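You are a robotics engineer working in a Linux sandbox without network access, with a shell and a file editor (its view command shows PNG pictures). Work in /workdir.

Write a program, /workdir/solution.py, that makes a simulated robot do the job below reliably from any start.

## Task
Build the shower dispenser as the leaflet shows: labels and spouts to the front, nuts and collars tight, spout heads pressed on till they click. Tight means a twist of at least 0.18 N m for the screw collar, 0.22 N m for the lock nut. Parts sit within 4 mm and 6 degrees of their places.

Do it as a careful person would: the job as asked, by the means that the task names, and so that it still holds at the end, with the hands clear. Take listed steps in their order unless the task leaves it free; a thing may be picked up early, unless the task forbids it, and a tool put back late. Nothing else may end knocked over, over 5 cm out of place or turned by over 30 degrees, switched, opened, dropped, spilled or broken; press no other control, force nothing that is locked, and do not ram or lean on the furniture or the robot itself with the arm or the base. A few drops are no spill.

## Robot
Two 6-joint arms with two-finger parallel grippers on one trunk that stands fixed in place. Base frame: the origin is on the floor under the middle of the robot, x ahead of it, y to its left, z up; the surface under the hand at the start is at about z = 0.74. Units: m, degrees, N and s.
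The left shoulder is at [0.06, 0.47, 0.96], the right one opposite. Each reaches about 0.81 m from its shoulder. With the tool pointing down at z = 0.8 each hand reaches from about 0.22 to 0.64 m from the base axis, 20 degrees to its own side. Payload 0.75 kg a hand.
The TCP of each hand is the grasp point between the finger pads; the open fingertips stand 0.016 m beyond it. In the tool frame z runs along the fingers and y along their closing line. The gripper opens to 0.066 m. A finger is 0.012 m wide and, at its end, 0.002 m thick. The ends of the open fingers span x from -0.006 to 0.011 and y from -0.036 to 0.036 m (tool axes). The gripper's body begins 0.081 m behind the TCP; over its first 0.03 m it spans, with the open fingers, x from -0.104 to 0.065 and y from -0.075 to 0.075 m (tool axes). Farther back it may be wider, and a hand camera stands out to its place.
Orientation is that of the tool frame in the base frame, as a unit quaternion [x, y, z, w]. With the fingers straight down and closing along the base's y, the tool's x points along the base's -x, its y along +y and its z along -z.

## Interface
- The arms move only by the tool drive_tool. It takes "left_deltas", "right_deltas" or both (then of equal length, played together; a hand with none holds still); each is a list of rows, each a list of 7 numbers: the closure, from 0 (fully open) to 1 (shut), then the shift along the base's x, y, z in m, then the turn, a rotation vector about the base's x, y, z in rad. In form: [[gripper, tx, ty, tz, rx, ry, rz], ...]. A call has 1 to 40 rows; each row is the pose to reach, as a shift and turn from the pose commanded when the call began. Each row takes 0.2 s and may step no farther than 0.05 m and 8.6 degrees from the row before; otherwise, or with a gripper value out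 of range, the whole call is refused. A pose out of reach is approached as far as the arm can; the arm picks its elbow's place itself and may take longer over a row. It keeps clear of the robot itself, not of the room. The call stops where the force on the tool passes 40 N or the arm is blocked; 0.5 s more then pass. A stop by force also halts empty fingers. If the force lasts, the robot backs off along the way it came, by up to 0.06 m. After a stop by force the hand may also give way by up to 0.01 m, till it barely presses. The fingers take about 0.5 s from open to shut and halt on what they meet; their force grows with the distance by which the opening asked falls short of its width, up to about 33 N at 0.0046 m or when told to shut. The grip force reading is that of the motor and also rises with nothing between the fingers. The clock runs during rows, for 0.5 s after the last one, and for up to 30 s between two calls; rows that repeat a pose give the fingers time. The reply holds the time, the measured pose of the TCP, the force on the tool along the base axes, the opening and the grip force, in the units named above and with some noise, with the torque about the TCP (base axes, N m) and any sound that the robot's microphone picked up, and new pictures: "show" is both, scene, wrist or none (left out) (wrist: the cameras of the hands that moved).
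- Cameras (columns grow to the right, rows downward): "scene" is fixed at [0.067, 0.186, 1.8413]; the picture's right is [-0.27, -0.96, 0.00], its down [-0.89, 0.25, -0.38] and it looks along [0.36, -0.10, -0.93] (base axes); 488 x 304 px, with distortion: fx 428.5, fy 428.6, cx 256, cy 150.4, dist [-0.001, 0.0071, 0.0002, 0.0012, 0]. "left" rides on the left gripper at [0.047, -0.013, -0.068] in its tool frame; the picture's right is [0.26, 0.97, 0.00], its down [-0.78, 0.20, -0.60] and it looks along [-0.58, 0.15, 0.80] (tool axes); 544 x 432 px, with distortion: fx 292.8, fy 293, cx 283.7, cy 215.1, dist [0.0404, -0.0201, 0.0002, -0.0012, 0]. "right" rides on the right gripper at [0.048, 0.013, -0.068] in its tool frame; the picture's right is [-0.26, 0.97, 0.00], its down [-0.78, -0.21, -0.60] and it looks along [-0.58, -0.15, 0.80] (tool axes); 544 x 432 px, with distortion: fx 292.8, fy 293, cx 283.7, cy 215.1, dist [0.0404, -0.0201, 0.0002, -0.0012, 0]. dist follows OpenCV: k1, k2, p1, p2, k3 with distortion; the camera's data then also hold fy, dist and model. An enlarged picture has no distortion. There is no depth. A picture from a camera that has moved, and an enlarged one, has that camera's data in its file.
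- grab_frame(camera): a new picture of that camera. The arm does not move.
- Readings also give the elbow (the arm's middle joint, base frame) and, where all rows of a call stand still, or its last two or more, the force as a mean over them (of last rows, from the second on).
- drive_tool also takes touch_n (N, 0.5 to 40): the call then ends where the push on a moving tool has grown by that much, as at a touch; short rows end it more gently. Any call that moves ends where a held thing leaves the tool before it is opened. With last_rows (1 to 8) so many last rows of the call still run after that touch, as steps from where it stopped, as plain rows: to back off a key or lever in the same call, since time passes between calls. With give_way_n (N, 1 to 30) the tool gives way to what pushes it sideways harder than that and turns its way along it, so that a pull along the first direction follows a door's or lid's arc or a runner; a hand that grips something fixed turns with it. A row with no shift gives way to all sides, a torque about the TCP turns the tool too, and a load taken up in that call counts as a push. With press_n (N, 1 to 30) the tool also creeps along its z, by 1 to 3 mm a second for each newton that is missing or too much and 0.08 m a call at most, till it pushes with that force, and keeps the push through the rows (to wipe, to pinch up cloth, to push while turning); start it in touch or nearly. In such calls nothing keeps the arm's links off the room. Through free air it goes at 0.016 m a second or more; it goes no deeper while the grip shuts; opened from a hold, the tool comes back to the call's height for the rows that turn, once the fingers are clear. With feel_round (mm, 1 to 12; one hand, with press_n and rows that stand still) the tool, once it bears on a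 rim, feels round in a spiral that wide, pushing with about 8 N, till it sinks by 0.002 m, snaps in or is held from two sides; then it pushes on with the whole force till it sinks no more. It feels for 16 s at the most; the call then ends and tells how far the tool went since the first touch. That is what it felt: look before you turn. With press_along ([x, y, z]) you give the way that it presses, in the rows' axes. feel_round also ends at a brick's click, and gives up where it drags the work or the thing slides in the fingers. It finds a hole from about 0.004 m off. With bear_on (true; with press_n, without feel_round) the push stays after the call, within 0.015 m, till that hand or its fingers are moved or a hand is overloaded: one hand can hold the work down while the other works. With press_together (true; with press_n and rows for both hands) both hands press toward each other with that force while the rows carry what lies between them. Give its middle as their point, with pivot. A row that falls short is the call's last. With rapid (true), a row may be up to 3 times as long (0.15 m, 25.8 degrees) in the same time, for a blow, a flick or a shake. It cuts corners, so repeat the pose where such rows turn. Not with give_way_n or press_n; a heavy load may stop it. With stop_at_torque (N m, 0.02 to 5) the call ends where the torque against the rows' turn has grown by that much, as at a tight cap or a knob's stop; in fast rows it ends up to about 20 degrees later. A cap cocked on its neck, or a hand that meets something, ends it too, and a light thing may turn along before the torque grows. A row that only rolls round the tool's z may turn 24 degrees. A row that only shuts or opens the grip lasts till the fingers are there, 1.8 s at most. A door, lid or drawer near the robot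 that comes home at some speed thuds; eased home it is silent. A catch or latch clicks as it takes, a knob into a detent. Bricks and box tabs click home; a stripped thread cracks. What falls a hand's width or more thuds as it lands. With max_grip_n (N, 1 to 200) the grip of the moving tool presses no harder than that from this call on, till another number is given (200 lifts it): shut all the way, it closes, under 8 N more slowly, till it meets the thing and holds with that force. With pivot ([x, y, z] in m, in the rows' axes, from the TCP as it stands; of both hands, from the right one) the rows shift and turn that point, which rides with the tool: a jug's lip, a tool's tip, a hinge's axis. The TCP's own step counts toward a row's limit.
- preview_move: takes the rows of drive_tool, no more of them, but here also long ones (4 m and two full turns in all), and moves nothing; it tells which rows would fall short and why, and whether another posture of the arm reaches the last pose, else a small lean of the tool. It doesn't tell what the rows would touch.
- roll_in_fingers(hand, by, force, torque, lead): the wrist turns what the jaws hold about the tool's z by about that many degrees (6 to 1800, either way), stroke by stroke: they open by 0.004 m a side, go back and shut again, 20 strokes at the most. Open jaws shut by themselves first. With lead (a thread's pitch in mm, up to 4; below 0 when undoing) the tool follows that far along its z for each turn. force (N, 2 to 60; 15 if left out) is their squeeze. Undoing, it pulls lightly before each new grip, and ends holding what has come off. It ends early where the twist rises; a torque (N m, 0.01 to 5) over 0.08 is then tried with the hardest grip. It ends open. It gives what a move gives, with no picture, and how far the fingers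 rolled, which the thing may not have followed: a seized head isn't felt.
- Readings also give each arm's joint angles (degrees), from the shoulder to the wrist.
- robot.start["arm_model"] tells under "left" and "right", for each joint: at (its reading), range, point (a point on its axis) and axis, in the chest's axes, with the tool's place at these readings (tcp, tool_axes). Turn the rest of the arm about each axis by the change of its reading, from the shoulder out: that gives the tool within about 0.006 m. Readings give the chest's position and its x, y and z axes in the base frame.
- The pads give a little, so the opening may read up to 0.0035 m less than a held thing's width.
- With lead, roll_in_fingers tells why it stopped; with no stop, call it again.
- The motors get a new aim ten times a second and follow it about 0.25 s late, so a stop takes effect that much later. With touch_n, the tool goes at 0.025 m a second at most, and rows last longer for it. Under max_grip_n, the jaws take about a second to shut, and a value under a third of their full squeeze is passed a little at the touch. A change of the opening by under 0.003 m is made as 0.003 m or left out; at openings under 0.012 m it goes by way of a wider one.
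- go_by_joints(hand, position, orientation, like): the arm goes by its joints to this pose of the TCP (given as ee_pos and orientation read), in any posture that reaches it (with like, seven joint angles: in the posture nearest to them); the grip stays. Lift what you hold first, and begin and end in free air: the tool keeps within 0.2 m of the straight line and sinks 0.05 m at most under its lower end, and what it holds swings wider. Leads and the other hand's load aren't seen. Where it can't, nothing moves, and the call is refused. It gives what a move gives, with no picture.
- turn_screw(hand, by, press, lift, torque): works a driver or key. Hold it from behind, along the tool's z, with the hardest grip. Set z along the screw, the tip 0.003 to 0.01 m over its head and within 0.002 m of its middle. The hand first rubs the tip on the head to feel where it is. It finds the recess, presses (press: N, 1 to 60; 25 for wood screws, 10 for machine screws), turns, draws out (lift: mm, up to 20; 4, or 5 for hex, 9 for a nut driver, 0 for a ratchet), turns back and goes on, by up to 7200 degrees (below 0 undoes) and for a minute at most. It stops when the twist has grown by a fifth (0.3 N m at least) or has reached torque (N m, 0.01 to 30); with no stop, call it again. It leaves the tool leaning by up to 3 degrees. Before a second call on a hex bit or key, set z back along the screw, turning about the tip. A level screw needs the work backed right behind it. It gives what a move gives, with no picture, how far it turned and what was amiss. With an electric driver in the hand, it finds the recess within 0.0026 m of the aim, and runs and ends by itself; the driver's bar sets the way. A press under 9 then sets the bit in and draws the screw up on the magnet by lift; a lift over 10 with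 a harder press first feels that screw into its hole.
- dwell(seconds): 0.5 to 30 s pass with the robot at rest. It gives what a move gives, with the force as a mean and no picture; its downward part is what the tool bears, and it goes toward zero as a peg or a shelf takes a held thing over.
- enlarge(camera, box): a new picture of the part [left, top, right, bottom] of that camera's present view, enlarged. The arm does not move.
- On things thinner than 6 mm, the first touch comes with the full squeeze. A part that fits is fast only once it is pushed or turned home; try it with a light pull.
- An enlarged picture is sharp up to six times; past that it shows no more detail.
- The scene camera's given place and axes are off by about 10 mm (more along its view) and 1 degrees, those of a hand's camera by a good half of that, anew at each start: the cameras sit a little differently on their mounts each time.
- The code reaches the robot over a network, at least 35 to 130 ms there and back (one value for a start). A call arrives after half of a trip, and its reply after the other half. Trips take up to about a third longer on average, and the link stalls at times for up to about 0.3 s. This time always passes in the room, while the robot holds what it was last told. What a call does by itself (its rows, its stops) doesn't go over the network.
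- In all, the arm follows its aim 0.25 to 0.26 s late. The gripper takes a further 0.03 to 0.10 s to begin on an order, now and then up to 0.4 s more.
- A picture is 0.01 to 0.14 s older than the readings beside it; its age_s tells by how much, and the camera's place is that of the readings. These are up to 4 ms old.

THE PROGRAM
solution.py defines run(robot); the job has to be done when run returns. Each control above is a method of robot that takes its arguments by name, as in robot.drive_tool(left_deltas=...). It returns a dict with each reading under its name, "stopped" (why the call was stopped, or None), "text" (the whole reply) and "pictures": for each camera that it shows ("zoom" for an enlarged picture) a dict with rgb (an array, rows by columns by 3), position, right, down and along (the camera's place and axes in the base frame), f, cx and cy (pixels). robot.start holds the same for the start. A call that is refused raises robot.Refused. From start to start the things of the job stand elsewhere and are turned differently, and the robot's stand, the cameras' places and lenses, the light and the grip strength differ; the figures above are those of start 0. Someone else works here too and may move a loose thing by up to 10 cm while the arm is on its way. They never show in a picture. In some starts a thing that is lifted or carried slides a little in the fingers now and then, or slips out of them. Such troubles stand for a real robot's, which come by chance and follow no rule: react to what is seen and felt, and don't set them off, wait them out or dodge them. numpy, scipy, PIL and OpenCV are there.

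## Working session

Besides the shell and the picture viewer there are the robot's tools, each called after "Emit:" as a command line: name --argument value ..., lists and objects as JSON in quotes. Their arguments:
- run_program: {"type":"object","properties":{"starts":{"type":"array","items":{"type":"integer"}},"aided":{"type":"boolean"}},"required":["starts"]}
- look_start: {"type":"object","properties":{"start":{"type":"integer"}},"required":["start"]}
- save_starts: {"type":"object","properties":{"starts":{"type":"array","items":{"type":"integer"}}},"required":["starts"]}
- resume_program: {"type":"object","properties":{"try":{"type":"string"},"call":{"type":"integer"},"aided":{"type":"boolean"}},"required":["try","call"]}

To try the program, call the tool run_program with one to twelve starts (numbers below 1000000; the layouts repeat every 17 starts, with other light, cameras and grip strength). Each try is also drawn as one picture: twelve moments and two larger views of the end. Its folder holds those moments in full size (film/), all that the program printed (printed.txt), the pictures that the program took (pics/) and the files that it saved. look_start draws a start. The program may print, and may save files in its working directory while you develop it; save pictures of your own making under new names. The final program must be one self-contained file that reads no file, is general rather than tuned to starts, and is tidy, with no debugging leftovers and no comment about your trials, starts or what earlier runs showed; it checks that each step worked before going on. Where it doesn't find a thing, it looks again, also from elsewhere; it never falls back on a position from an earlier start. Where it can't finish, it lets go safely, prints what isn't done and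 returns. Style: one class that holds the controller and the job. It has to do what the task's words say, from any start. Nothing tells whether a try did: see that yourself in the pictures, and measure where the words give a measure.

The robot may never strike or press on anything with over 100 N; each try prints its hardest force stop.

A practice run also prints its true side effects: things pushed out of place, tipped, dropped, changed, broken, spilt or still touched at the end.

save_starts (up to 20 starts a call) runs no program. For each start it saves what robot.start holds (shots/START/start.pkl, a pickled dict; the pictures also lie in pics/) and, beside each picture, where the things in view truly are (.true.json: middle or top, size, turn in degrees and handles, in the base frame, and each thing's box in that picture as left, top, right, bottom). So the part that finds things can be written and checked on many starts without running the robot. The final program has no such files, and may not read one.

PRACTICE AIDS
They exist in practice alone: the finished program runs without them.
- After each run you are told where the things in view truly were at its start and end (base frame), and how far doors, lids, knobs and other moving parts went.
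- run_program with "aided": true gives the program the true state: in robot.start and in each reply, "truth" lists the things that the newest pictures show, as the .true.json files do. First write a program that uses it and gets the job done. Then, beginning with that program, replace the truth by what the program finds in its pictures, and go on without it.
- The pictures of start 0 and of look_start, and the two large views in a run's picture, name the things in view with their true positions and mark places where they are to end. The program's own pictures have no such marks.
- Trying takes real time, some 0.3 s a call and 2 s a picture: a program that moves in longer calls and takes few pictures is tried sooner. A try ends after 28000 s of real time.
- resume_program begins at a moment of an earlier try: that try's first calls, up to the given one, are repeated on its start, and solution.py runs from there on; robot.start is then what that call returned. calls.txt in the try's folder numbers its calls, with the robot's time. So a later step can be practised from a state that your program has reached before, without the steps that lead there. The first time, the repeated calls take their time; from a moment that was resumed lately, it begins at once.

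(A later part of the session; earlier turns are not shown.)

View /workdir/v/a.png

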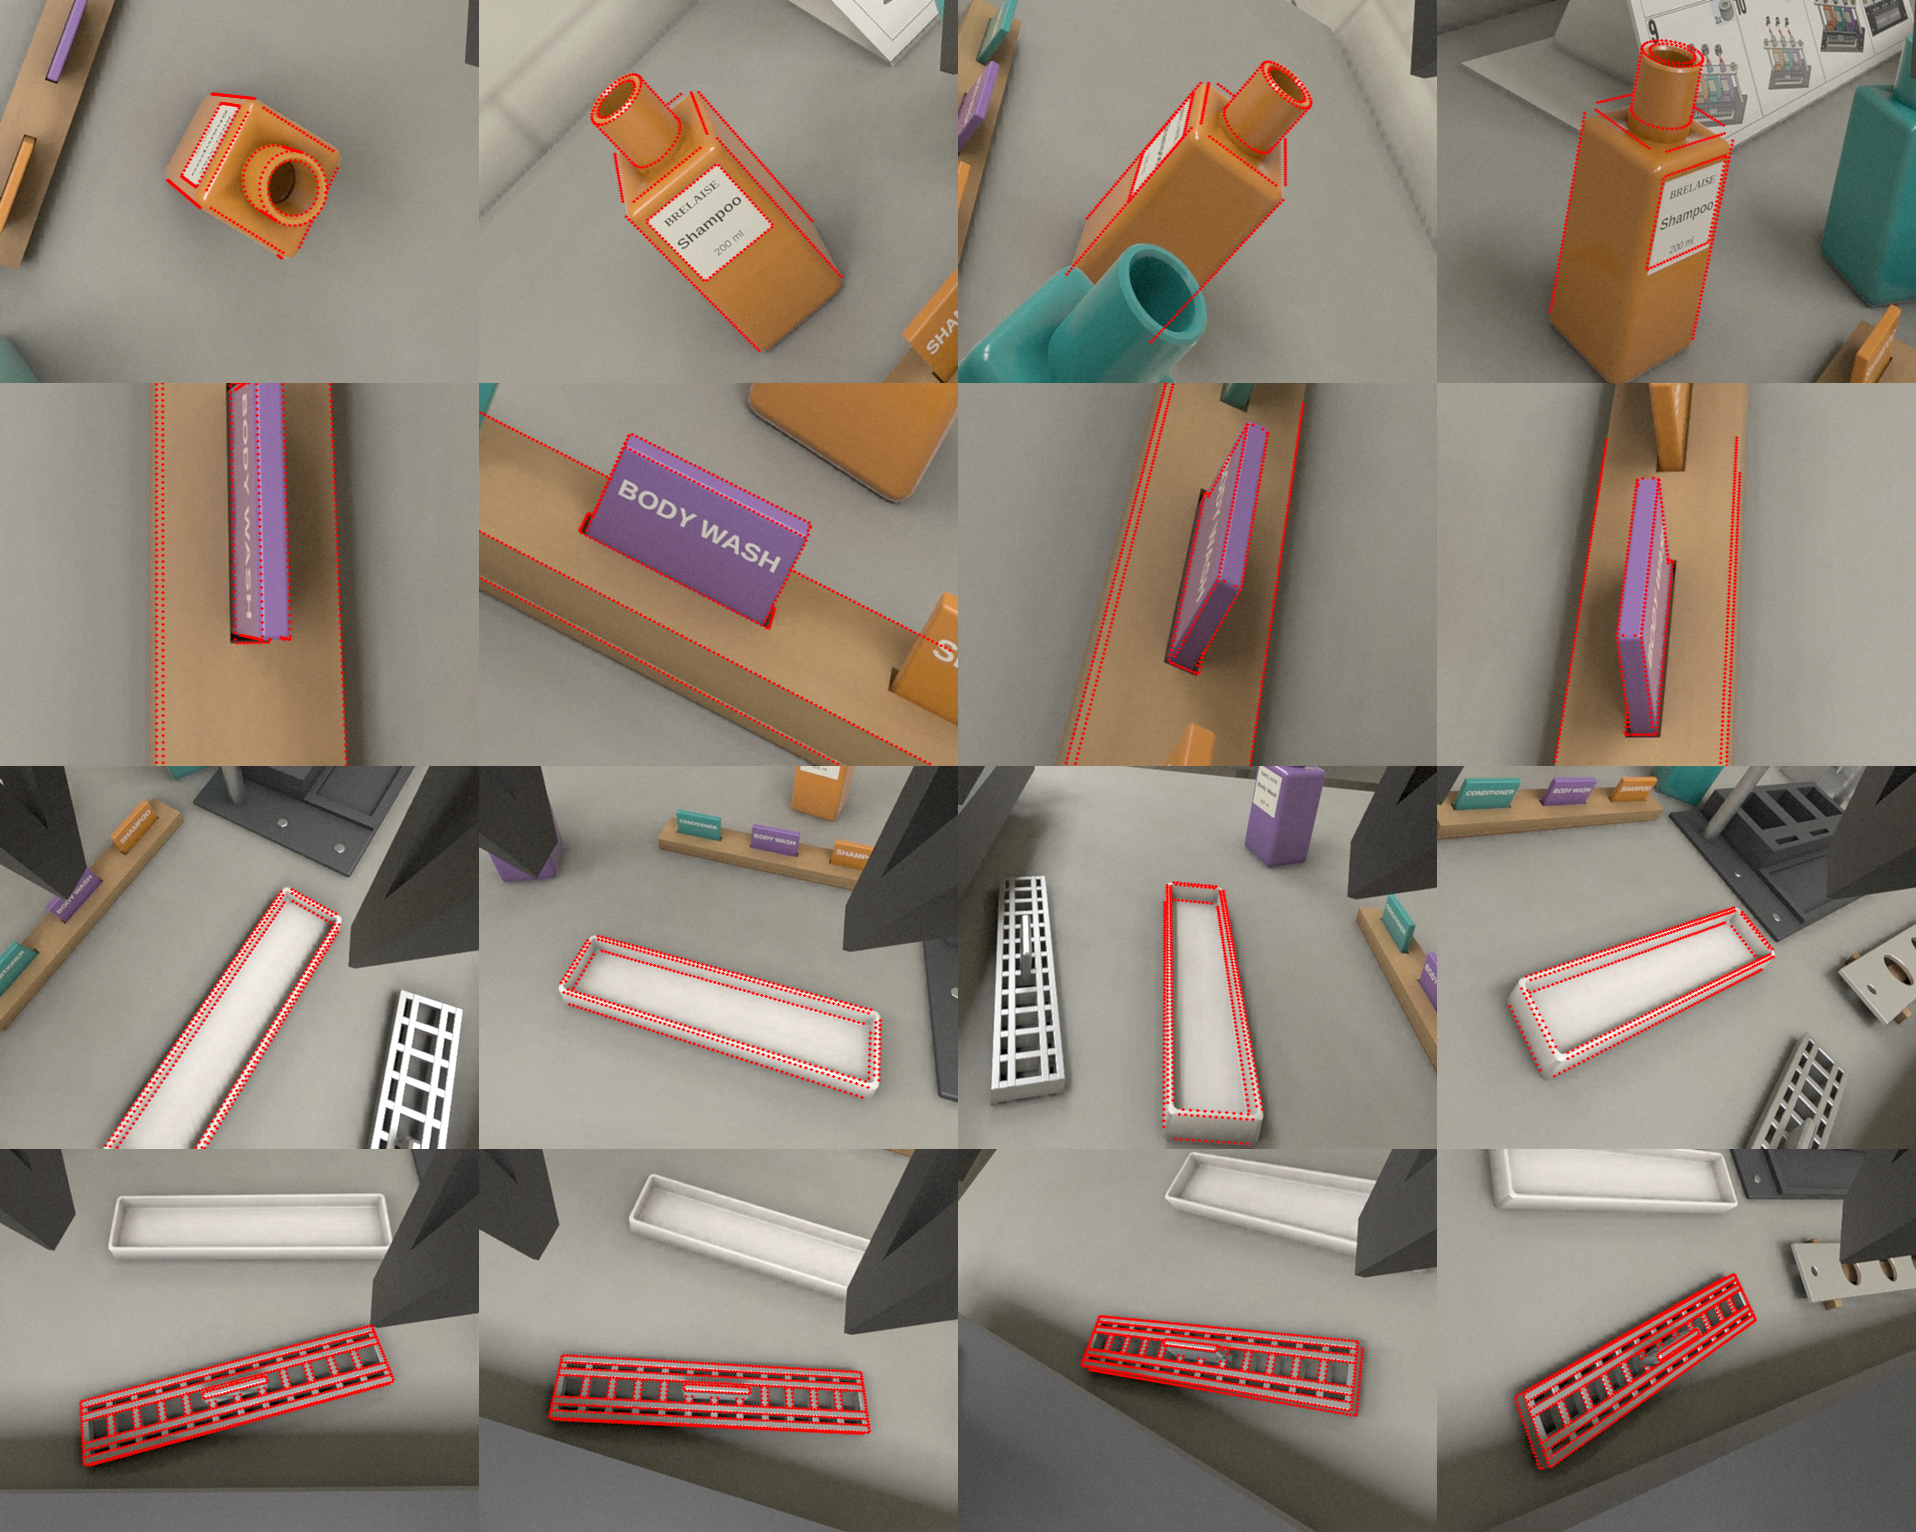

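View /workdir/v/b.png

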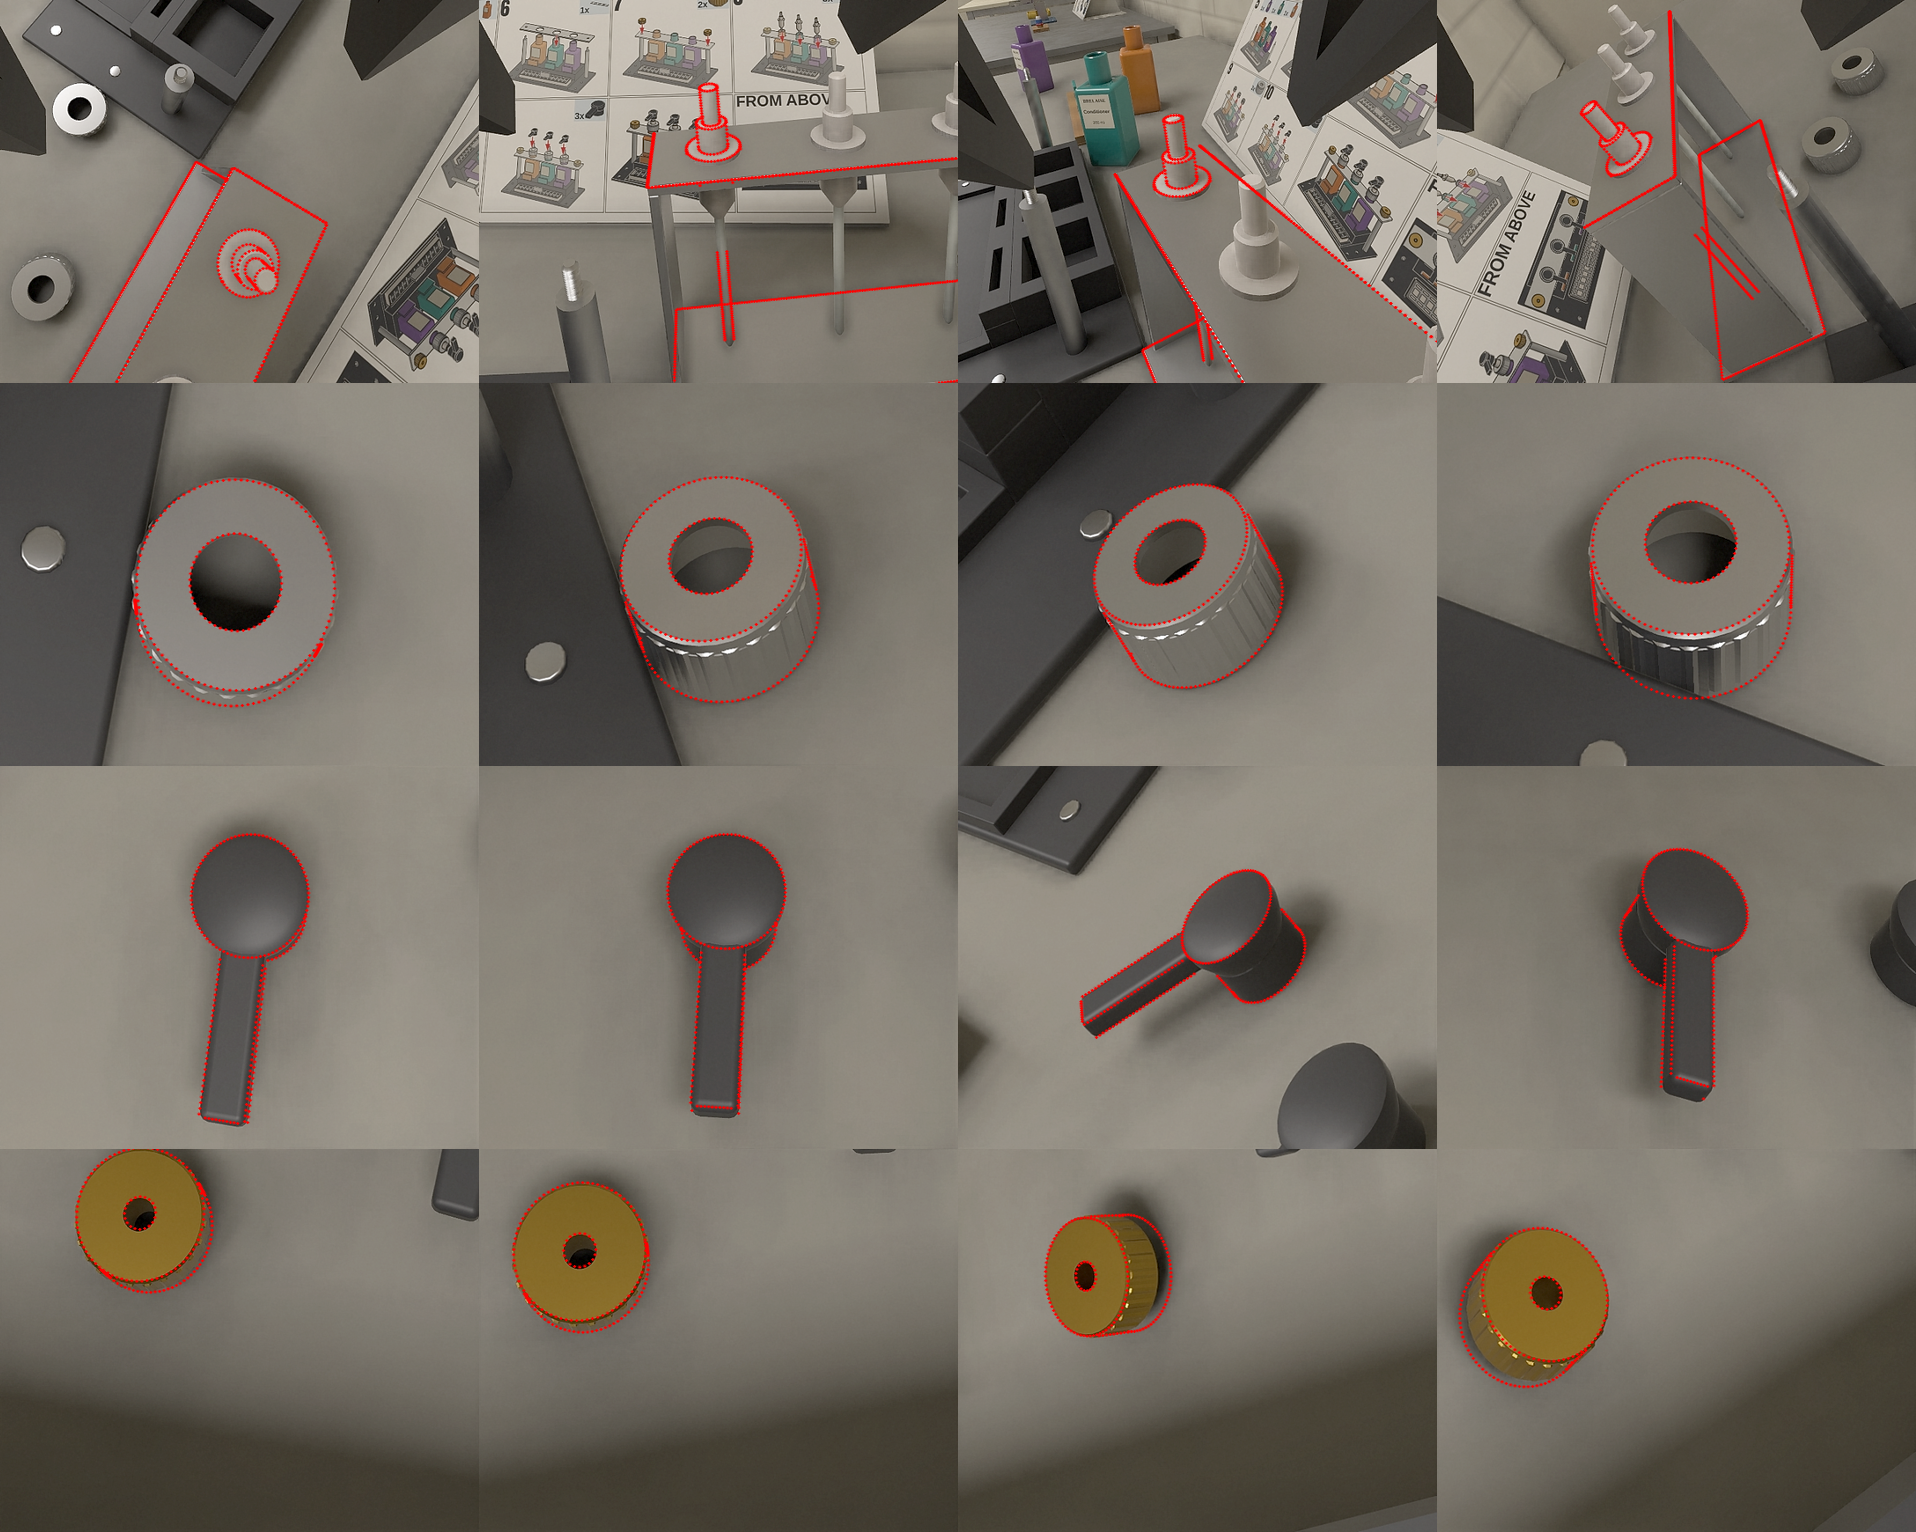

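```bash
cd /workdir; ls; wc -l src/*.py lib.py devjob.py; cat src/a_geo.py src/b_shape.py src/c_view.py
```

```text
__pycache__
cal0.pkl
cal3.pkl
cal4.pkl
dev.py
devjob.py
dump.py
dump2.py
exp.py
kin.py
ld.py
lib.py
lib0.py
m1.py
m10.py
m11.pkl
m11.py
m12.py
m2.py
m3.py
m4.py
m5.py
m6.py
m7.py
m8.pkl
m8.py
m9.pkl
m9.py
mont.py
mount0.pkl
old
pics
runs
shots
solution.py
src
start0
t1.py
t2.py
t3.py
t4.py
t5.py
t6.py
t7.py
t8.py
t9.py
v
   99 src/a_geo.py
  103 src/b_shape.py
  152 src/c_view.py
   50 src/d_finger.py
   98 src/e_arm.py
   24 src/f_parts.py
   34 src/g_find.py
  191 src/h_ctrl.py
   55 lib.py
   22 devjob.py
  828 total
"""Build the shower dispenser of the leaflet with two soft arms and their hand cameras."""

import itertools
from types import SimpleNamespace

import cv2
import numpy as np

MM = 1e-3
DEG = np.pi / 180
UP = np.array([0.0, 0.0, 1.0])
TABLE = 0.74
HANDS = ("left", "right")
FULL_OPENING = 0.066


# ---------------------------------------------------------------- rigid motions

def turn(vector):
    return cv2.Rodrigues(np.asarray(vector, float))[0]


def turn_y(angle):
    c, s = np.cos(angle), np.sin(angle)
    return np.array([[c, 0, s], [0, 1, 0], [-s, 0, c]])


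def turn_z(angle):
    c, s = np.cos(angle), np.sin(angle)
    return np.array([[c, -s, 0], [s, c, 0], [0, 0, 1]])


def rotvec(matrix):
    sine = np.array([matrix[2, 1] - matrix[1, 2], matrix[0, 2] - matrix[2, 0], matrix[1, 0] - matrix[0, 1]]) / 2
    angle = np.arctan2(norm(sine), (np.trace(matrix[:3, :3]) - 1) / 2)
    if angle > 3:
        return cv2.Rodrigues(np.ascontiguousarray(matrix[:3, :3]))[0].ravel()
    return sine / np.sinc(angle / np.pi)


def frame(place=(0, 0, 0), axes=None):
    pose = np.eye(4)
    pose[:3, 3] = place
    if axes is not None:
        pose[:3, :3] = axes
    return pose


def flat(x, y, yaw=0.0, z=TABLE):
    return frame((x, y, z), turn_z(yaw))


def inverse(pose):
    return frame(-pose[:3, :3].T @ pose[:3, 3], pose[:3, :3].T)


def apply(pose, points):
    return np.asarray(points) @ pose[:3, :3].T + pose[:3, 3]


def nudge(six):
    """The small motion of a shift and a rotation vector."""
    return frame(six[:3], turn(six[3:]))


def gap(first, second):
    """The motion from one pose to another, in the first one's axes."""
    step = inverse(first) @ second
    return np.r_[step[:3, 3], rotvec(step)]


def carry_over(pose):
    """The matrix that takes a small motion in this pose's frame into the frame that the pose is given in."""
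    axes = pose[:3, :3]
    return np.block([[axes, np.cross(pose[:3, 3], axes.T).T], [np.zeros((3, 3)), axes]])


def shifted(pose, shift):
    return frame(pose[:3, 3] + shift, pose[:3, :3])


def yaw_of(pose):
    return np.arctan2(pose[1, 0], pose[0, 0])


def tilt_of(pose):
    return np.arccos(np.clip(pose[2, 2], -1, 1))


def wrap(angle, period=2 * np.pi):
    return (angle + period / 2) % period - period / 2


def unit(vectors):
    return vectors / (np.linalg.norm(vectors, axis=-1, keepdims=True) + 1e-12)


def norm(vector):
    return float(np.linalg.norm(vector))
# ---------------------------------------------------------------- shapes
# A shape is a list of pieces in millimetres: edges that a body shows and solids that hide edges.

def line(start, end):
    return [("line", start, end)]


def rect(x0, x1, y0, y1, z, corner=0.0):
    return ([("line", (x, y0 + corner, z), (x, y1 - corner, z)) for x in (x0, x1)]
            + [("line", (x0 + corner, y, z), (x1 - corner, y, z)) for y in (y0, y1)])


def ring(radius, z, x=0.0, y=0.0):
    return [("ring", x, y, radius, z)]


def flank(radius, z0, z1, x=0.0, y=0.0):
    """The two outlines of an upright cylinder; where they lie depends on the eye."""
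    return [("flank", x, y, radius, z0, z1)]


def box(x0, x1, y0, y1, z0, z1):
    return [("box", min(x0, x1), min(y0, y1), z0, max(x0, x1), max(y0, y1), z1)]


def rod(radius, z0, z1, x=0.0, y=0.0):
    return [("rod", x, y, radius, z0, z1)]


def drum(radius, z0, z1, x=0.0, y=0.0):
    return ring(radius, z0, x, y) + ring(radius, z1, x, y) + flank(radius, z0, z1, x, y) + rod(radius, z0, z1, x, y)


def steps_along(length, spacing):
    count = max(2, round(length / spacing))
    return (np.arange(count) + 0.5) / count


def sample_shape(pieces, spacing):
    """Points along the shape's edges with their directions, and its solids, in metres."""
    points, ways, flanks = [np.zeros((0, 3))], [np.zeros((0, 3))], [np.zeros((0, 5))]
    for kind, *sizes in pieces:
        if kind == "line":
            run = np.subtract(sizes[1], sizes[0])
            steps = steps_along(norm(run), spacing)[:, None]
            points.append(sizes[0] + steps * run)
            ways.append(np.ones_like(steps) * unit(run))
        elif kind == "ring":
            x, y, radius, z = sizes
            angle = 2 * np.pi * steps_along(max(2 * np.pi * radius, 8 * spacing), spacing)
            c, s = np.cos(angle), np.sin(angle)
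            points.append(np.c_[x + radius * c, y + radius * s, z + 0 * c])
            ways.append(np.c_[-s, c, 0 * c])
        elif kind == "flank":
            x, y, radius, z0, z1 = sizes
            flanks.append([(x, y, z0 + step * (z1 - z0), radius, side / MM)
                           for step in steps_along(z1 - z0, spacing) for side in (-1, 1)])
    boxes, rods = ([piece[1:] for piece in pieces if piece[0] == kind] for kind in ("box", "rod"))
    return SimpleNamespace(points=np.concatenate(points) * MM, ways=np.concatenate(ways) * spacing * MM,
                           flanks=np.concatenate(flanks) * MM, spacing=spacing * MM,
                           boxes=np.reshape(boxes, (-1, 2, 3)) * MM, rods=np.reshape(rods, (-1, 5)) * MM)


def shape_edges(shape, eye):
    """All edge points and directions for an eye at this place in the shape's frame."""
    middles, radii, sides = shape.flanks[:, :3], shape.flanks[:, 3], shape.flanks[:, 4]
    out = eye[:2] - middles[:, :2]
    angle = np.arctan2(out[:, 1], out[:, 0]) + sides * np.arccos(radii / np.maximum(np.hypot(*out.T), radii))
    outline = middles + np.c_[radii * np.cos(angle), radii * np.sin(angle), 0 * angle]
    return np.r_[shape.points, outline], np.r_[shape.ways, np.ones_like(outline) * UP * shape.spacing]


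def hidden_by(shape, points, eye, grow=-0.3 * MM):
    """Which points the shape's solids hide from the eye."""
    rays = eye - points
    rays[np.abs(rays) < 1e-9] = 1e-9
    hidden = np.zeros(len(points), bool)
    for low, high in shape.boxes:
        a, b = (low - grow - points) / rays, (high + grow - points) / rays
        enter, leave = np.minimum(a, b).max(1), np.maximum(a, b).min(1)
        hidden |= (enter < leave) & (leave > 0) & (enter < 1)
    square = (rays[:, :2] ** 2).sum(1)
    for x, y, radius, z0, z1 in shape.rods:
        off = points[:, :2] - (x, y)
        nearest = -(off * rays[:, :2]).sum(1) / square
        half = nearest ** 2 - ((off ** 2).sum(1) - (radius + grow) ** 2) / square
        root = np.sqrt(np.maximum(half, 0))
        a, b = (z0 - grow - points[:, 2]) / rays[:, 2], (z1 + grow - points[:, 2]) / rays[:, 2]
        enter = np.maximum(nearest - root, np.minimum(a, b))
        leave = np.minimum(nearest + root, np.maximum(a, b))
        hidden |= (half > 0) & (enter < leave) & (leave > 0) & (enter < 1)
    return hidden


def visible_edges(shape, pose, eye, others=()):
    """The edges of a shape at this pose that neither it nor the other (shape, pose) pairs hide."""
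    own_eye = apply(inverse(pose), eye)
    points, ways = shape_edges(shape, own_eye)
    keep = ~hidden_by(shape, points, own_eye)
    for other, other_pose in others:
        back = inverse(other_pose)
        keep &= ~hidden_by(other, apply(back @ pose, points), apply(back, eye), grow=1.0 * MM)
    return points[keep], ways[keep]
# ---------------------------------------------------------------- pictures and edge fitting

def make_view(picture, hand, joints, opening):
    """One picture of a hand camera, with the readings taken beside it."""
    rgb = picture["rgb"]
    return SimpleNamespace(
        hand=hand, joints=joints, opening=opening, rgb=rgb, size=np.array(rgb.shape[1::-1]),
        focal=np.array([picture["f"], picture.get("fy", picture["f"])]),
        middle=np.array([picture["cx"], picture["cy"]]), lens=np.array(picture.get("dist", np.zeros(5)), float),
        free=np.ones(rgb.shape[:2], np.uint8), camera=None, blurred={})


def project(view, points):
    """Pixels of points given in the camera's frame."""
    xy = np.clip(points[..., :2] / np.maximum(points[..., 2:], 1e-4), -1.6, 1.6)
    k1, k2, p1, p2 = view.lens[:4]
    x, y = xy[..., 0], xy[..., 1]
    r2 = np.minimum(x * x + y * y, 1.8)
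    scale = 1 + k1 * r2 + k2 * r2 * r2
    bent = np.stack([x * scale + 2 * p1 * x * y + p2 * (r2 + 2 * x * x),
                     y * scale + 2 * p2 * x * y + p1 * (r2 + 2 * y * y)], -1)
    return bent * view.focal + view.middle


def pixels_of(view, points):
    return project(view, apply(inverse(view.camera), points))


def on_level(view, pixels, height):
    """Where the pixels' rays meet a level plane."""
    pixels, eye = np.asarray(pixels, float), view.camera[:3, 3]
    rays = np.concatenate([(pixels - view.middle) / view.focal, np.ones_like(pixels[..., :1])], -1)
    for _ in range(3):
        rays[..., :2] += (pixels - project(view, rays)) / view.focal
    rays = rays @ view.camera[:3, :3].T
    return eye + rays * ((height - eye[2]) / np.minimum(rays[..., 2:], -1e-3))


def shows(view, pixels, margin=3):
    inside = ((pixels >= margin) & (pixels < view.size - 1 - margin)).all(-1)
    at = np.clip(pixels, 0, view.size - 1).astype(int)
    return inside & (view.free[at[..., 1], at[..., 0]] > 0)


def colours(view, pixels, blur=0.7):
    if blur not in view.blurred:
        view.blurred[blur] = cv2.GaussianBlur(view.rgb.astype(np.float32), (0, 0), blur)
    rows = pixels.reshape(-1, pixels.shape[-2], 2).astype(np.float32)
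    found = cv2.remap(view.blurred[blur], rows, None, cv2.INTER_LINEAR, borderMode=cv2.BORDER_REPLICATE)
    return found.reshape(*pixels.shape[:-1], 3)


def edge_peaks(view, pixels, ways, normals, reach):
    """Where edges cross each normal within reach: offsets in pixels and strengths from 0 to 1."""
    step = 1.0 if reach > 10 else 0.5
    across = np.arange(-reach - 3, reach + 3.1, step)
    length = np.clip(np.linalg.norm(ways, axis=1), 2, 14)[:, None, None, None]
    along = np.linspace(-0.5, 0.5, 7)[None, :, None, None] * length * unit(ways)[:, None, None]
    centres = pixels[:, None] + across[None, :, None] * normals[:, None]
    band = colours(view, centres[:, None] + along).mean(1)
    span = round(1 / step)
    slope = np.zeros_like(band)
    slope[:, span:-span] = band[:, 2 * span:] - band[:, :-2 * span]
    grey = slope.mean(2)
    size = np.sqrt(grey ** 2 + 0.7 * (slope - grey[..., None]).var(2))
    level = cv2.blur(band.mean(2), (8 * span + 1, 1))
    contrast = size / (1.5 + 0.035 * level)
    left, here, right = size[:, :-2], size[:, 1:-1], size[:, 2:]
    peak = (here >= left) & (here > right) & shows(view, centres[:, 1:-1], 1)
    strength = np.where(peak, contrast[:, 1:-1] ** 2 / (1 + contrast[:, 1:-1] ** 2), 0)
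    strength *= 0.7 + 0.3 * np.tanh(contrast[:, 1:-1] / 5)
    offset = across[1:-1] + step * np.clip(0.5 * (left - right) / (left - 2 * here + right - 1e-6), -0.5, 0.5)
    best = np.argsort(-strength, 1)[:, :3 + reach // 5]
    return np.take_along_axis(offset, best, 1), np.take_along_axis(strength, best, 1)


def gather_edges(sights, values, covariance, least_reach):
    """Edge peaks beside every visible model edge, and how the edges move with the values.

    A sight is a view with a function that takes the values and gives the visible edge points and
    their directions in the model's frame, and one that gives the model's pose in the camera.
    """
    slopes, offsets, strengths = [], [], []
    tiny = 1e-5
    for view, edges, place in sights:
        points, ways = edges(values)
        pose = place(values)
        local = apply(pose, points)
        pixels = project(view, local)
        keep = shows(view, pixels) & (local[:, 2] > 0.015)
        if keep.sum() < 3:
            continue
        points, ways, pixels = points[keep], ways[keep], pixels[keep]
        runs = project(view, apply(pose, points + ways / 2)) - project(view, apply(pose, points - ways / 2))
        normals = unit(runs[:, ::-1] * (1, -1))
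        slope = np.stack([((project(view, apply(place(values + tiny * way), points)) - pixels) * normals).sum(1)
                          for way in np.eye(len(values))], 1) / tiny
        spread = np.sqrt(np.einsum("ij,jk,ik->i", slope, covariance, slope))
        reach = int(np.clip(2.8 * np.percentile(spread, 90), least_reach, 70))
        offset, strength = edge_peaks(view, pixels, runs, normals, reach)
        pad = ((0, 0), (0, 17 - offset.shape[1]))
        slopes.append(slope)
        offsets.append(np.pad(offset, pad))
        strengths.append(np.pad(strength, pad))
    if not slopes:
        return None
    offsets, strengths = np.concatenate(offsets), np.concatenate(strengths)
    used = max(1, int((strengths > 0).any(0).sum()))
    return np.concatenate(slopes), offsets[:, :used].astype(np.float32), strengths[:, :used].astype(np.float32)


def settle(slopes, offsets, strengths, steps, pull, prior, width):
    """Move each guess to the edge peaks within about width pixels; gives the guesses and their scores."""
    for _ in range(3):
        miss = offsets[None] - (steps @ slopes.T).astype(np.float32)[..., None]
        vote = strengths[None] / (1 + (miss / width) ** 2) ** 2
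        best = vote.argmax(2)[..., None]
        vote, miss = np.take_along_axis(vote, best, 2)[..., 0], np.take_along_axis(miss, best, 2)[..., 0]
        weight = vote / (2 * width ** 2)
        information = (slopes.T[None] * weight[:, None]) @ slopes
        push = (weight * miss) @ slopes - (steps - pull) @ prior
        steps = steps + np.linalg.solve(information + prior, push[..., None])[..., 0]
    scores = vote.sum(1) - 0.5 * np.einsum("ij,jk,ik->i", steps - pull, prior, steps - pull)
    return steps, scores, information, vote


def fit_edges(sights, covariance, guesses=60):
    """The values, zero beforehand with this covariance, that lay the model's edges on the pictures'."""
    covariance = np.asarray(covariance, float)
    if covariance.ndim == 1:
        covariance = np.diag(covariance ** 2)
    prior, size = np.linalg.inv(covariance), len(covariance)
    values = np.zeros(size)
    found = gather_edges(sights, values, covariance, 5)
    if found is None:
        return SimpleNamespace(values=values, information=prior * 0, share=0.0, count=0)
    few = [part[::max(1, len(part) // 250)] for part in found]
    spread = np.sqrt(np.einsum("ij,jk,ik->i", few[0], covariance, few[0])).mean()
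    steps = np.random.default_rng(0).multivariate_normal(values, 1.3 * covariance, guesses)
    steps[0] = 0
    width = np.clip(spread / 3, 1.5, 6)
    for share in (1, 0.6, 0.35):
        steps, scores, _, _ = settle(*few, steps, values, prior, max(1.5, share * width))
        steps = steps[np.argsort(-scores)[:max(1, len(steps) // 3)]]
    values = steps[0]
    for width in (2.0, 1.0):
        found = gather_edges(sights, values, covariance * 0, 6)
        if found is None:
            return SimpleNamespace(values=values, information=prior * 0, share=0.0, count=0)
        step, _, information, vote = settle(*found, np.zeros((1, size)), -values, prior, width)
        values = values + step[0]
    return SimpleNamespace(values=values, information=information[0], share=float(vote.mean()), count=vote.shape[1])
```

```bash
cd /workdir; cat src/d_finger.py src/e_arm.py src/f_parts.py src/g_find.py
```

```text
# ---------------------------------------------------------------- the fingers, as a hand camera sees them

FINGER_EDGES = (((8.0, 0.0, 16.0), (0.5, 0.0, 16.0)),
                ((-1.4, 0.2, 13.4), (-19.1, 5.1, -35.6)),
                ((9.8, 3.3, 13.4), (17.7, 20.1, -25.6)))
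FINGER_BLADE = ((9.5, 0, 16), (9.5, 2.3, 16), (-0.5, 0, 16), (-0.5, 2, 16), (20.5, 5.5, -39), (20.5, 25.8, -39),
                (-20.4, 5.5, -39), (-20.4, 22, -39))
FINGER_ROOT = ((20, 5.4, -37), (20, 26, -37), (26, 6, -42), (26, 27, -42), (30.5, 7, -50), (30.5, 27, -50),
               (31, 8, -64), (31, 27, -64), (-20.4, 5.5, -39), (-29, 8, -64), (-29, 27, -64))


def both_fingers(points, opening):
    points = np.array(points, float) * MM + (0, opening / 2, 0)
    return points, points * (1, -1, 1)


def finger_edges(opening):
    shape = sample_shape([("line", *(ends / MM)) for edge in FINGER_EDGES for ends in both_fingers(edge, opening)], 1.6)
    return shape.points, shape.ways


def mask_fingers(view, mount):
    view.free[:] = 1
    for part in (FINGER_BLADE, FINGER_ROOT):
        for points in both_fingers(part, view.opening):
            local = apply(inverse(mount), points)
            pixels = local[:, :2] / np.maximum(local[:, 2:], 2 * MM) * view.focal + view.middle
            cv2.fillConvexPoly(view.free, cv2.convexHull(pixels.astype(np.int32)), 0)
    margin = 2 * int(2 + view.focal[0] / 200) + 1
    view.free = cv2.erode(view.free, np.ones((margin, margin), np.uint8))


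def find_mount(views, given):
    """The camera's true pose on its gripper, from the fingers' outlines."""
    shifts = np.array(list(itertools.product(np.arange(-18, 18.1, 1.5), repeat=3))) * MM
    shifts = shifts[np.linalg.norm(shifts, axis=1) < 22 * MM]
    scores = np.zeros(len(shifts))
    for view in views:
        view.free[:] = 1
        points, ways = (part[::4] for part in finger_edges(view.opening))
        local = apply(inverse(given), points)[None] - shifts[:, None]
        pixels = project(view, local)
        normals = unit((project(view, local + ways @ given[:3, :3]) - pixels)[..., ::-1] * (1, -1))
        one, other = (colours(view, pixels + side * normals, 2.0).mean(-1) for side in (-5, 5))
        scores += (np.minimum(abs(one - other) / (one + other + 10), 0.35) * shows(view, pixels)).mean(1)
    rough = given @ frame(shifts[scores.argmax()])
    fit = fit_edges([(view, lambda values, view=view: finger_edges(view.opening),
                      lambda values: inverse(rough @ nudge(values))) for view in views],
                    [2.5 * MM] * 3 + [0.35 * DEG] * 3)
    return rough @ nudge(fit.values), fit.share
# ---------------------------------------------------------------- the arms

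UPPER_ARM, FOREARM, ELBOW_OFFSET, TOOL_LENGTH = 0.3, 0.3, 0.05955, 0.1997
SIDE = {"left": 1, "right": -1}
JOINT_LOW = np.array([-170, -100, 16, -170, -100, -170]) * DEG
JOINT_HIGH = np.array([170, 66, 172, 170, 121, 170]) * DEG
JOINT_PLAY = np.array([0.27, 0.7, 0.4, 0.15, 0.15, 0.15]) * DEG
JOINT_SAG = np.array([0, 0.75, 0.35, 0, 0, 0]) * DEG
ERROR_SPREAD = np.r_[[3 * DEG] * 6, np.array([0.01, 0.2, 0.3, 0.7, 0.7, 0.01]) * DEG, [0.4 * MM] * 3, [0.3 * DEG] * 3]


def shoulder_of(hand):
    return np.array([0.06, SIDE[hand] * 0.47, 0.96])


def chain(hand, joints):
    """The elbow, the wrist, the tool's pose and the six joint axes."""
    s = -SIDE[hand]
    upper = turn_z(s * joints[0]) @ turn_y(joints[1])
    fore = upper @ turn_y(joints[2])
    rolled = fore @ turn_z(s * joints[3])
    tool = rolled @ turn_y(joints[4]) @ turn_z(s * joints[5])
    elbow = shoulder_of(hand) + upper @ (ELBOW_OFFSET, 0, UPPER_ARM)
    wrist = elbow + FOREARM * fore[:, 2]
    axes = np.array([s * UP, upper[:, 1], upper[:, 1], s * fore[:, 2], rolled[:, 1], s * tool[:, 2]])
    return elbow, wrist, frame(wrist + TOOL_LENGTH * tool[:, 2], tool), axes


def forward(hand, joints):
    return chain(hand, joints)[2]


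def backward(hand, pose, like=None):
    """The joint angles for a pose, elbow up; None where the wrist cannot get there."""
    s = -SIDE[hand]
    wrist = pose[:3, 3] - TOOL_LENGTH * pose[:3, 2] - shoulder_of(hand)
    upper, lean = np.hypot(UPPER_ARM, ELBOW_OFFSET), np.arctan2(ELBOW_OFFSET, UPPER_ARM)
    cosine = (wrist @ wrist - upper ** 2 - FOREARM ** 2) / (2 * upper * FOREARM)
    if abs(cosine) > 1:
        return None
    bend, azimuth = np.arccos(cosine), np.arctan2(wrist[1], wrist[0])
    lift = (np.arctan2(np.hypot(*wrist[:2]), wrist[2])
            - np.arctan2(FOREARM * np.sin(bend), upper + FOREARM * np.cos(bend)))
    rest = (turn_z(azimuth) @ turn_y(lift + bend)).T @ pose[:3, :3]
    joints = np.array([s * azimuth, lift - lean, bend + lean, s * np.arctan2(rest[1, 2], rest[0, 2]),
                       np.arccos(np.clip(rest[2, 2], -1, 1)), s * np.arctan2(rest[2, 1], -rest[2, 0])])
    if like is not None:
        joints[5] = like[5] + wrap(joints[5] - like[5])
    return joints


def jacobian(hand, joints, point=None):
    """How a point on the tool shifts and turns with each joint, in the base's axes."""
    elbow, wrist, tool, axes = chain(hand, joints)
    pivots = np.array([shoulder_of(hand)] * 2 + [elbow] + [wrist] * 3)
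    return np.r_[np.cross(axes, (tool[:3, 3] if point is None else point) - pivots).T, axes.T]


def weight_torques(hand, joints):
    """Roughly what the arm's own weight asks of each joint, in N m."""
    elbow, wrist, tool, axes = chain(hand, joints)
    pivots = np.array([shoulder_of(hand)] * 2 + [elbow] + [wrist] * 3)
    levers = 0.9 * (apply(tool, (-0.012, 0, -0.115)) - pivots)
    levers[:3] += 0.8 * ((elbow + wrist) / 2 - pivots[:3])
    levers[:2] += 0.8 * (elbow - pivots[:2]) / 2
    return 9.81 * (levers[:, 0] * axes[:, 1] - levers[:, 1] * axes[:, 0])


def joint_errors(hand, joints, errors):
    """How far the true joints stand from their readings: fixed offsets and bending under weight."""
    return errors[:6] + errors[6:12] * weight_torques(hand, joints)


def within_limits(joints):
    return joints is not None and bool(np.all((joints > JOINT_LOW) & (joints < JOINT_HIGH))) and joints[4] > 12 * DEG


def read_joints(reply, hand):
    """The six joint angles, refined by the tool's place, which is read more finely."""
    angles = np.array(reply[hand + "_joint angles"]) * DEG
    joints = np.r_[angles[:2], angles[3:]]
    slopes = np.r_[jacobian(hand, joints)[:3] / (0.1 * MM), np.eye(6) / (0.03 * DEG)]
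    misses = np.r_[reply[hand + "_ee_pos"] - forward(hand, joints)[:3, 3], np.zeros(6)] / (0.1 * MM)
    return joints + np.linalg.lstsq(slopes, misses, rcond=None)[0]


def tool_axes(yaw=0.0, lean=0.0, toward=0.0):
    """The tool pointing down, turned by yaw, then leaned so that its tip swings toward an azimuth."""
    return turn(lean * np.array([np.sin(toward), -np.cos(toward), 0])) @ turn_z(yaw) @ np.diag([-1.0, 1, -1])


def joint_path(hand, start, end, step=0.034, count=1):
    """Joint angles along the way from start to end, near enough to each other to be rows."""
    poses = [forward(hand, start + (end - start) * share) for share in np.linspace(0, 1, 9)]
    gaps = np.array([gap(*pair) for pair in zip(poses, poses[1:])])
    shift, swing = (8 * np.linalg.norm(part, axis=1).max() for part in (gaps[:, :3], gaps[:, 3:]))
    count = int(np.ceil(max(count, shift / step, swing / (3.2 * step))))
    return [start + (end - start) * (index + 1) / count for index in range(count)]
# ---------------------------------------------------------------- the parts, in millimetres
# Every part stands on z = 0 with its front toward -x.

POCKETS = (72, 0, -72)
POSTS = (132, -132)


def base_pieces():
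    pieces = rect(-112, 38, -152, 152, 6) + rect(-112, 38, -152, 152, 0.5) + box(-112, 38, -152, 152, 0, 6)
    pieces += rect(-50, 34, -110, 110, 36) + box(-50, -25, -110, 110, 0, 36) + box(25, 34, -110, 110, 0, 36)
    pieces += rect(-104.5, -55.7, -101.5, 101.5, 12) + rect(-104.5, -55.7, -101.5, 101.5, 6)
    pieces += box(-111, -104.5, -109.5, 109.5, 0, 12) + box(-55.7, -50, -109.5, 109.5, 0, 12)
    for s in (-1, 1):
        pieces += line((-111, s * 109.5, 12), (-50, s * 109.5, 12)) + box(-111, -50, s * 101.5, s * 109.5, 0, 12)
        pieces += box(-25, 25, s * 25, s * 47, 0, 36) + box(-25, 25, s * 97, s * 110, 0, 36)
        pieces += ring(3.5, 7.5, -95.2, s * 135) + ring(3.5, 7.5, -45.2, s * 135)
        pieces += drum(6.9, 6, 112.3, 0, s * 132) + drum(2.6, 112.3, 125.3, 0, s * 132)
    for y in POCKETS:
        pieces += rect(-24.9, 24.9, y - 24.9, y + 24.9, 36) + rect(-24.9, 24.9, y - 24.9, y + 24.9, 6.5)
        pieces += rect(-45, -39, y - 21.4, y + 21.4, 36)
    return pieces


BASE = sample_shape(base_pieces(), 4)
# ---------------------------------------------------------------- finding things on the table

def level_grid(middle, half, cell):
    """The places of a grid on the table: rows run along x, columns along y."""
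    axes = [centre + np.arange(-round(size / cell), round(size / cell) + 1) * cell for centre, size in zip(middle, half)]
    return np.stack(np.meshgrid(*axes, indexing="ij"), -1)


def from_above(view, grid, height, blur=0.7):
    """The picture's colours laid on a level grid, and where the picture shows that grid."""
    pixels = pixels_of(view, np.concatenate([grid, np.full_like(grid[..., :1], height)], -1))
    return colours(view, pixels, blur), shows(view, pixels)


def rough_base(view):
    """The score and pose of the best match for the base's dark outline."""
    cell = 3 * MM
    grid = level_grid((0.48, 0), (0.33, 0.55), cell)
    picture, seen = from_above(view, grid, TABLE + 0.01)
    if seen.sum() < 500:
        return 0.0, None
    grey = picture.mean(2)
    dark = np.clip((0.7 - grey / np.percentile(grey[seen], 65)) / 0.2, 0, 1)
    votes = np.where(seen, 2 * dark - 1, 0).astype(np.float32)
    around = level_grid((0, 0), (0.2, 0.2), cell) / MM
    matches = []
    for yaw in np.arange(-24, 25, 3) * DEG:
        x, y = np.moveaxis(around @ turn_z(yaw)[:2, :2], -1, 0)
        inside = (abs(x + 37) < 74) & (abs(y) < 151)
        beside = ~inside & (x > -127) & (x < 37) & (abs(y) < 170)
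        scores = cv2.filter2D(votes, -1, inside / inside.sum() - 0.6 * beside / beside.sum(), borderType=0)
        matches.append((float(scores.max()), *grid.reshape(-1, 2)[scores.argmax()], yaw))
    score, x, y, yaw = max(matches)
    return score, flat(x, y, yaw)
```

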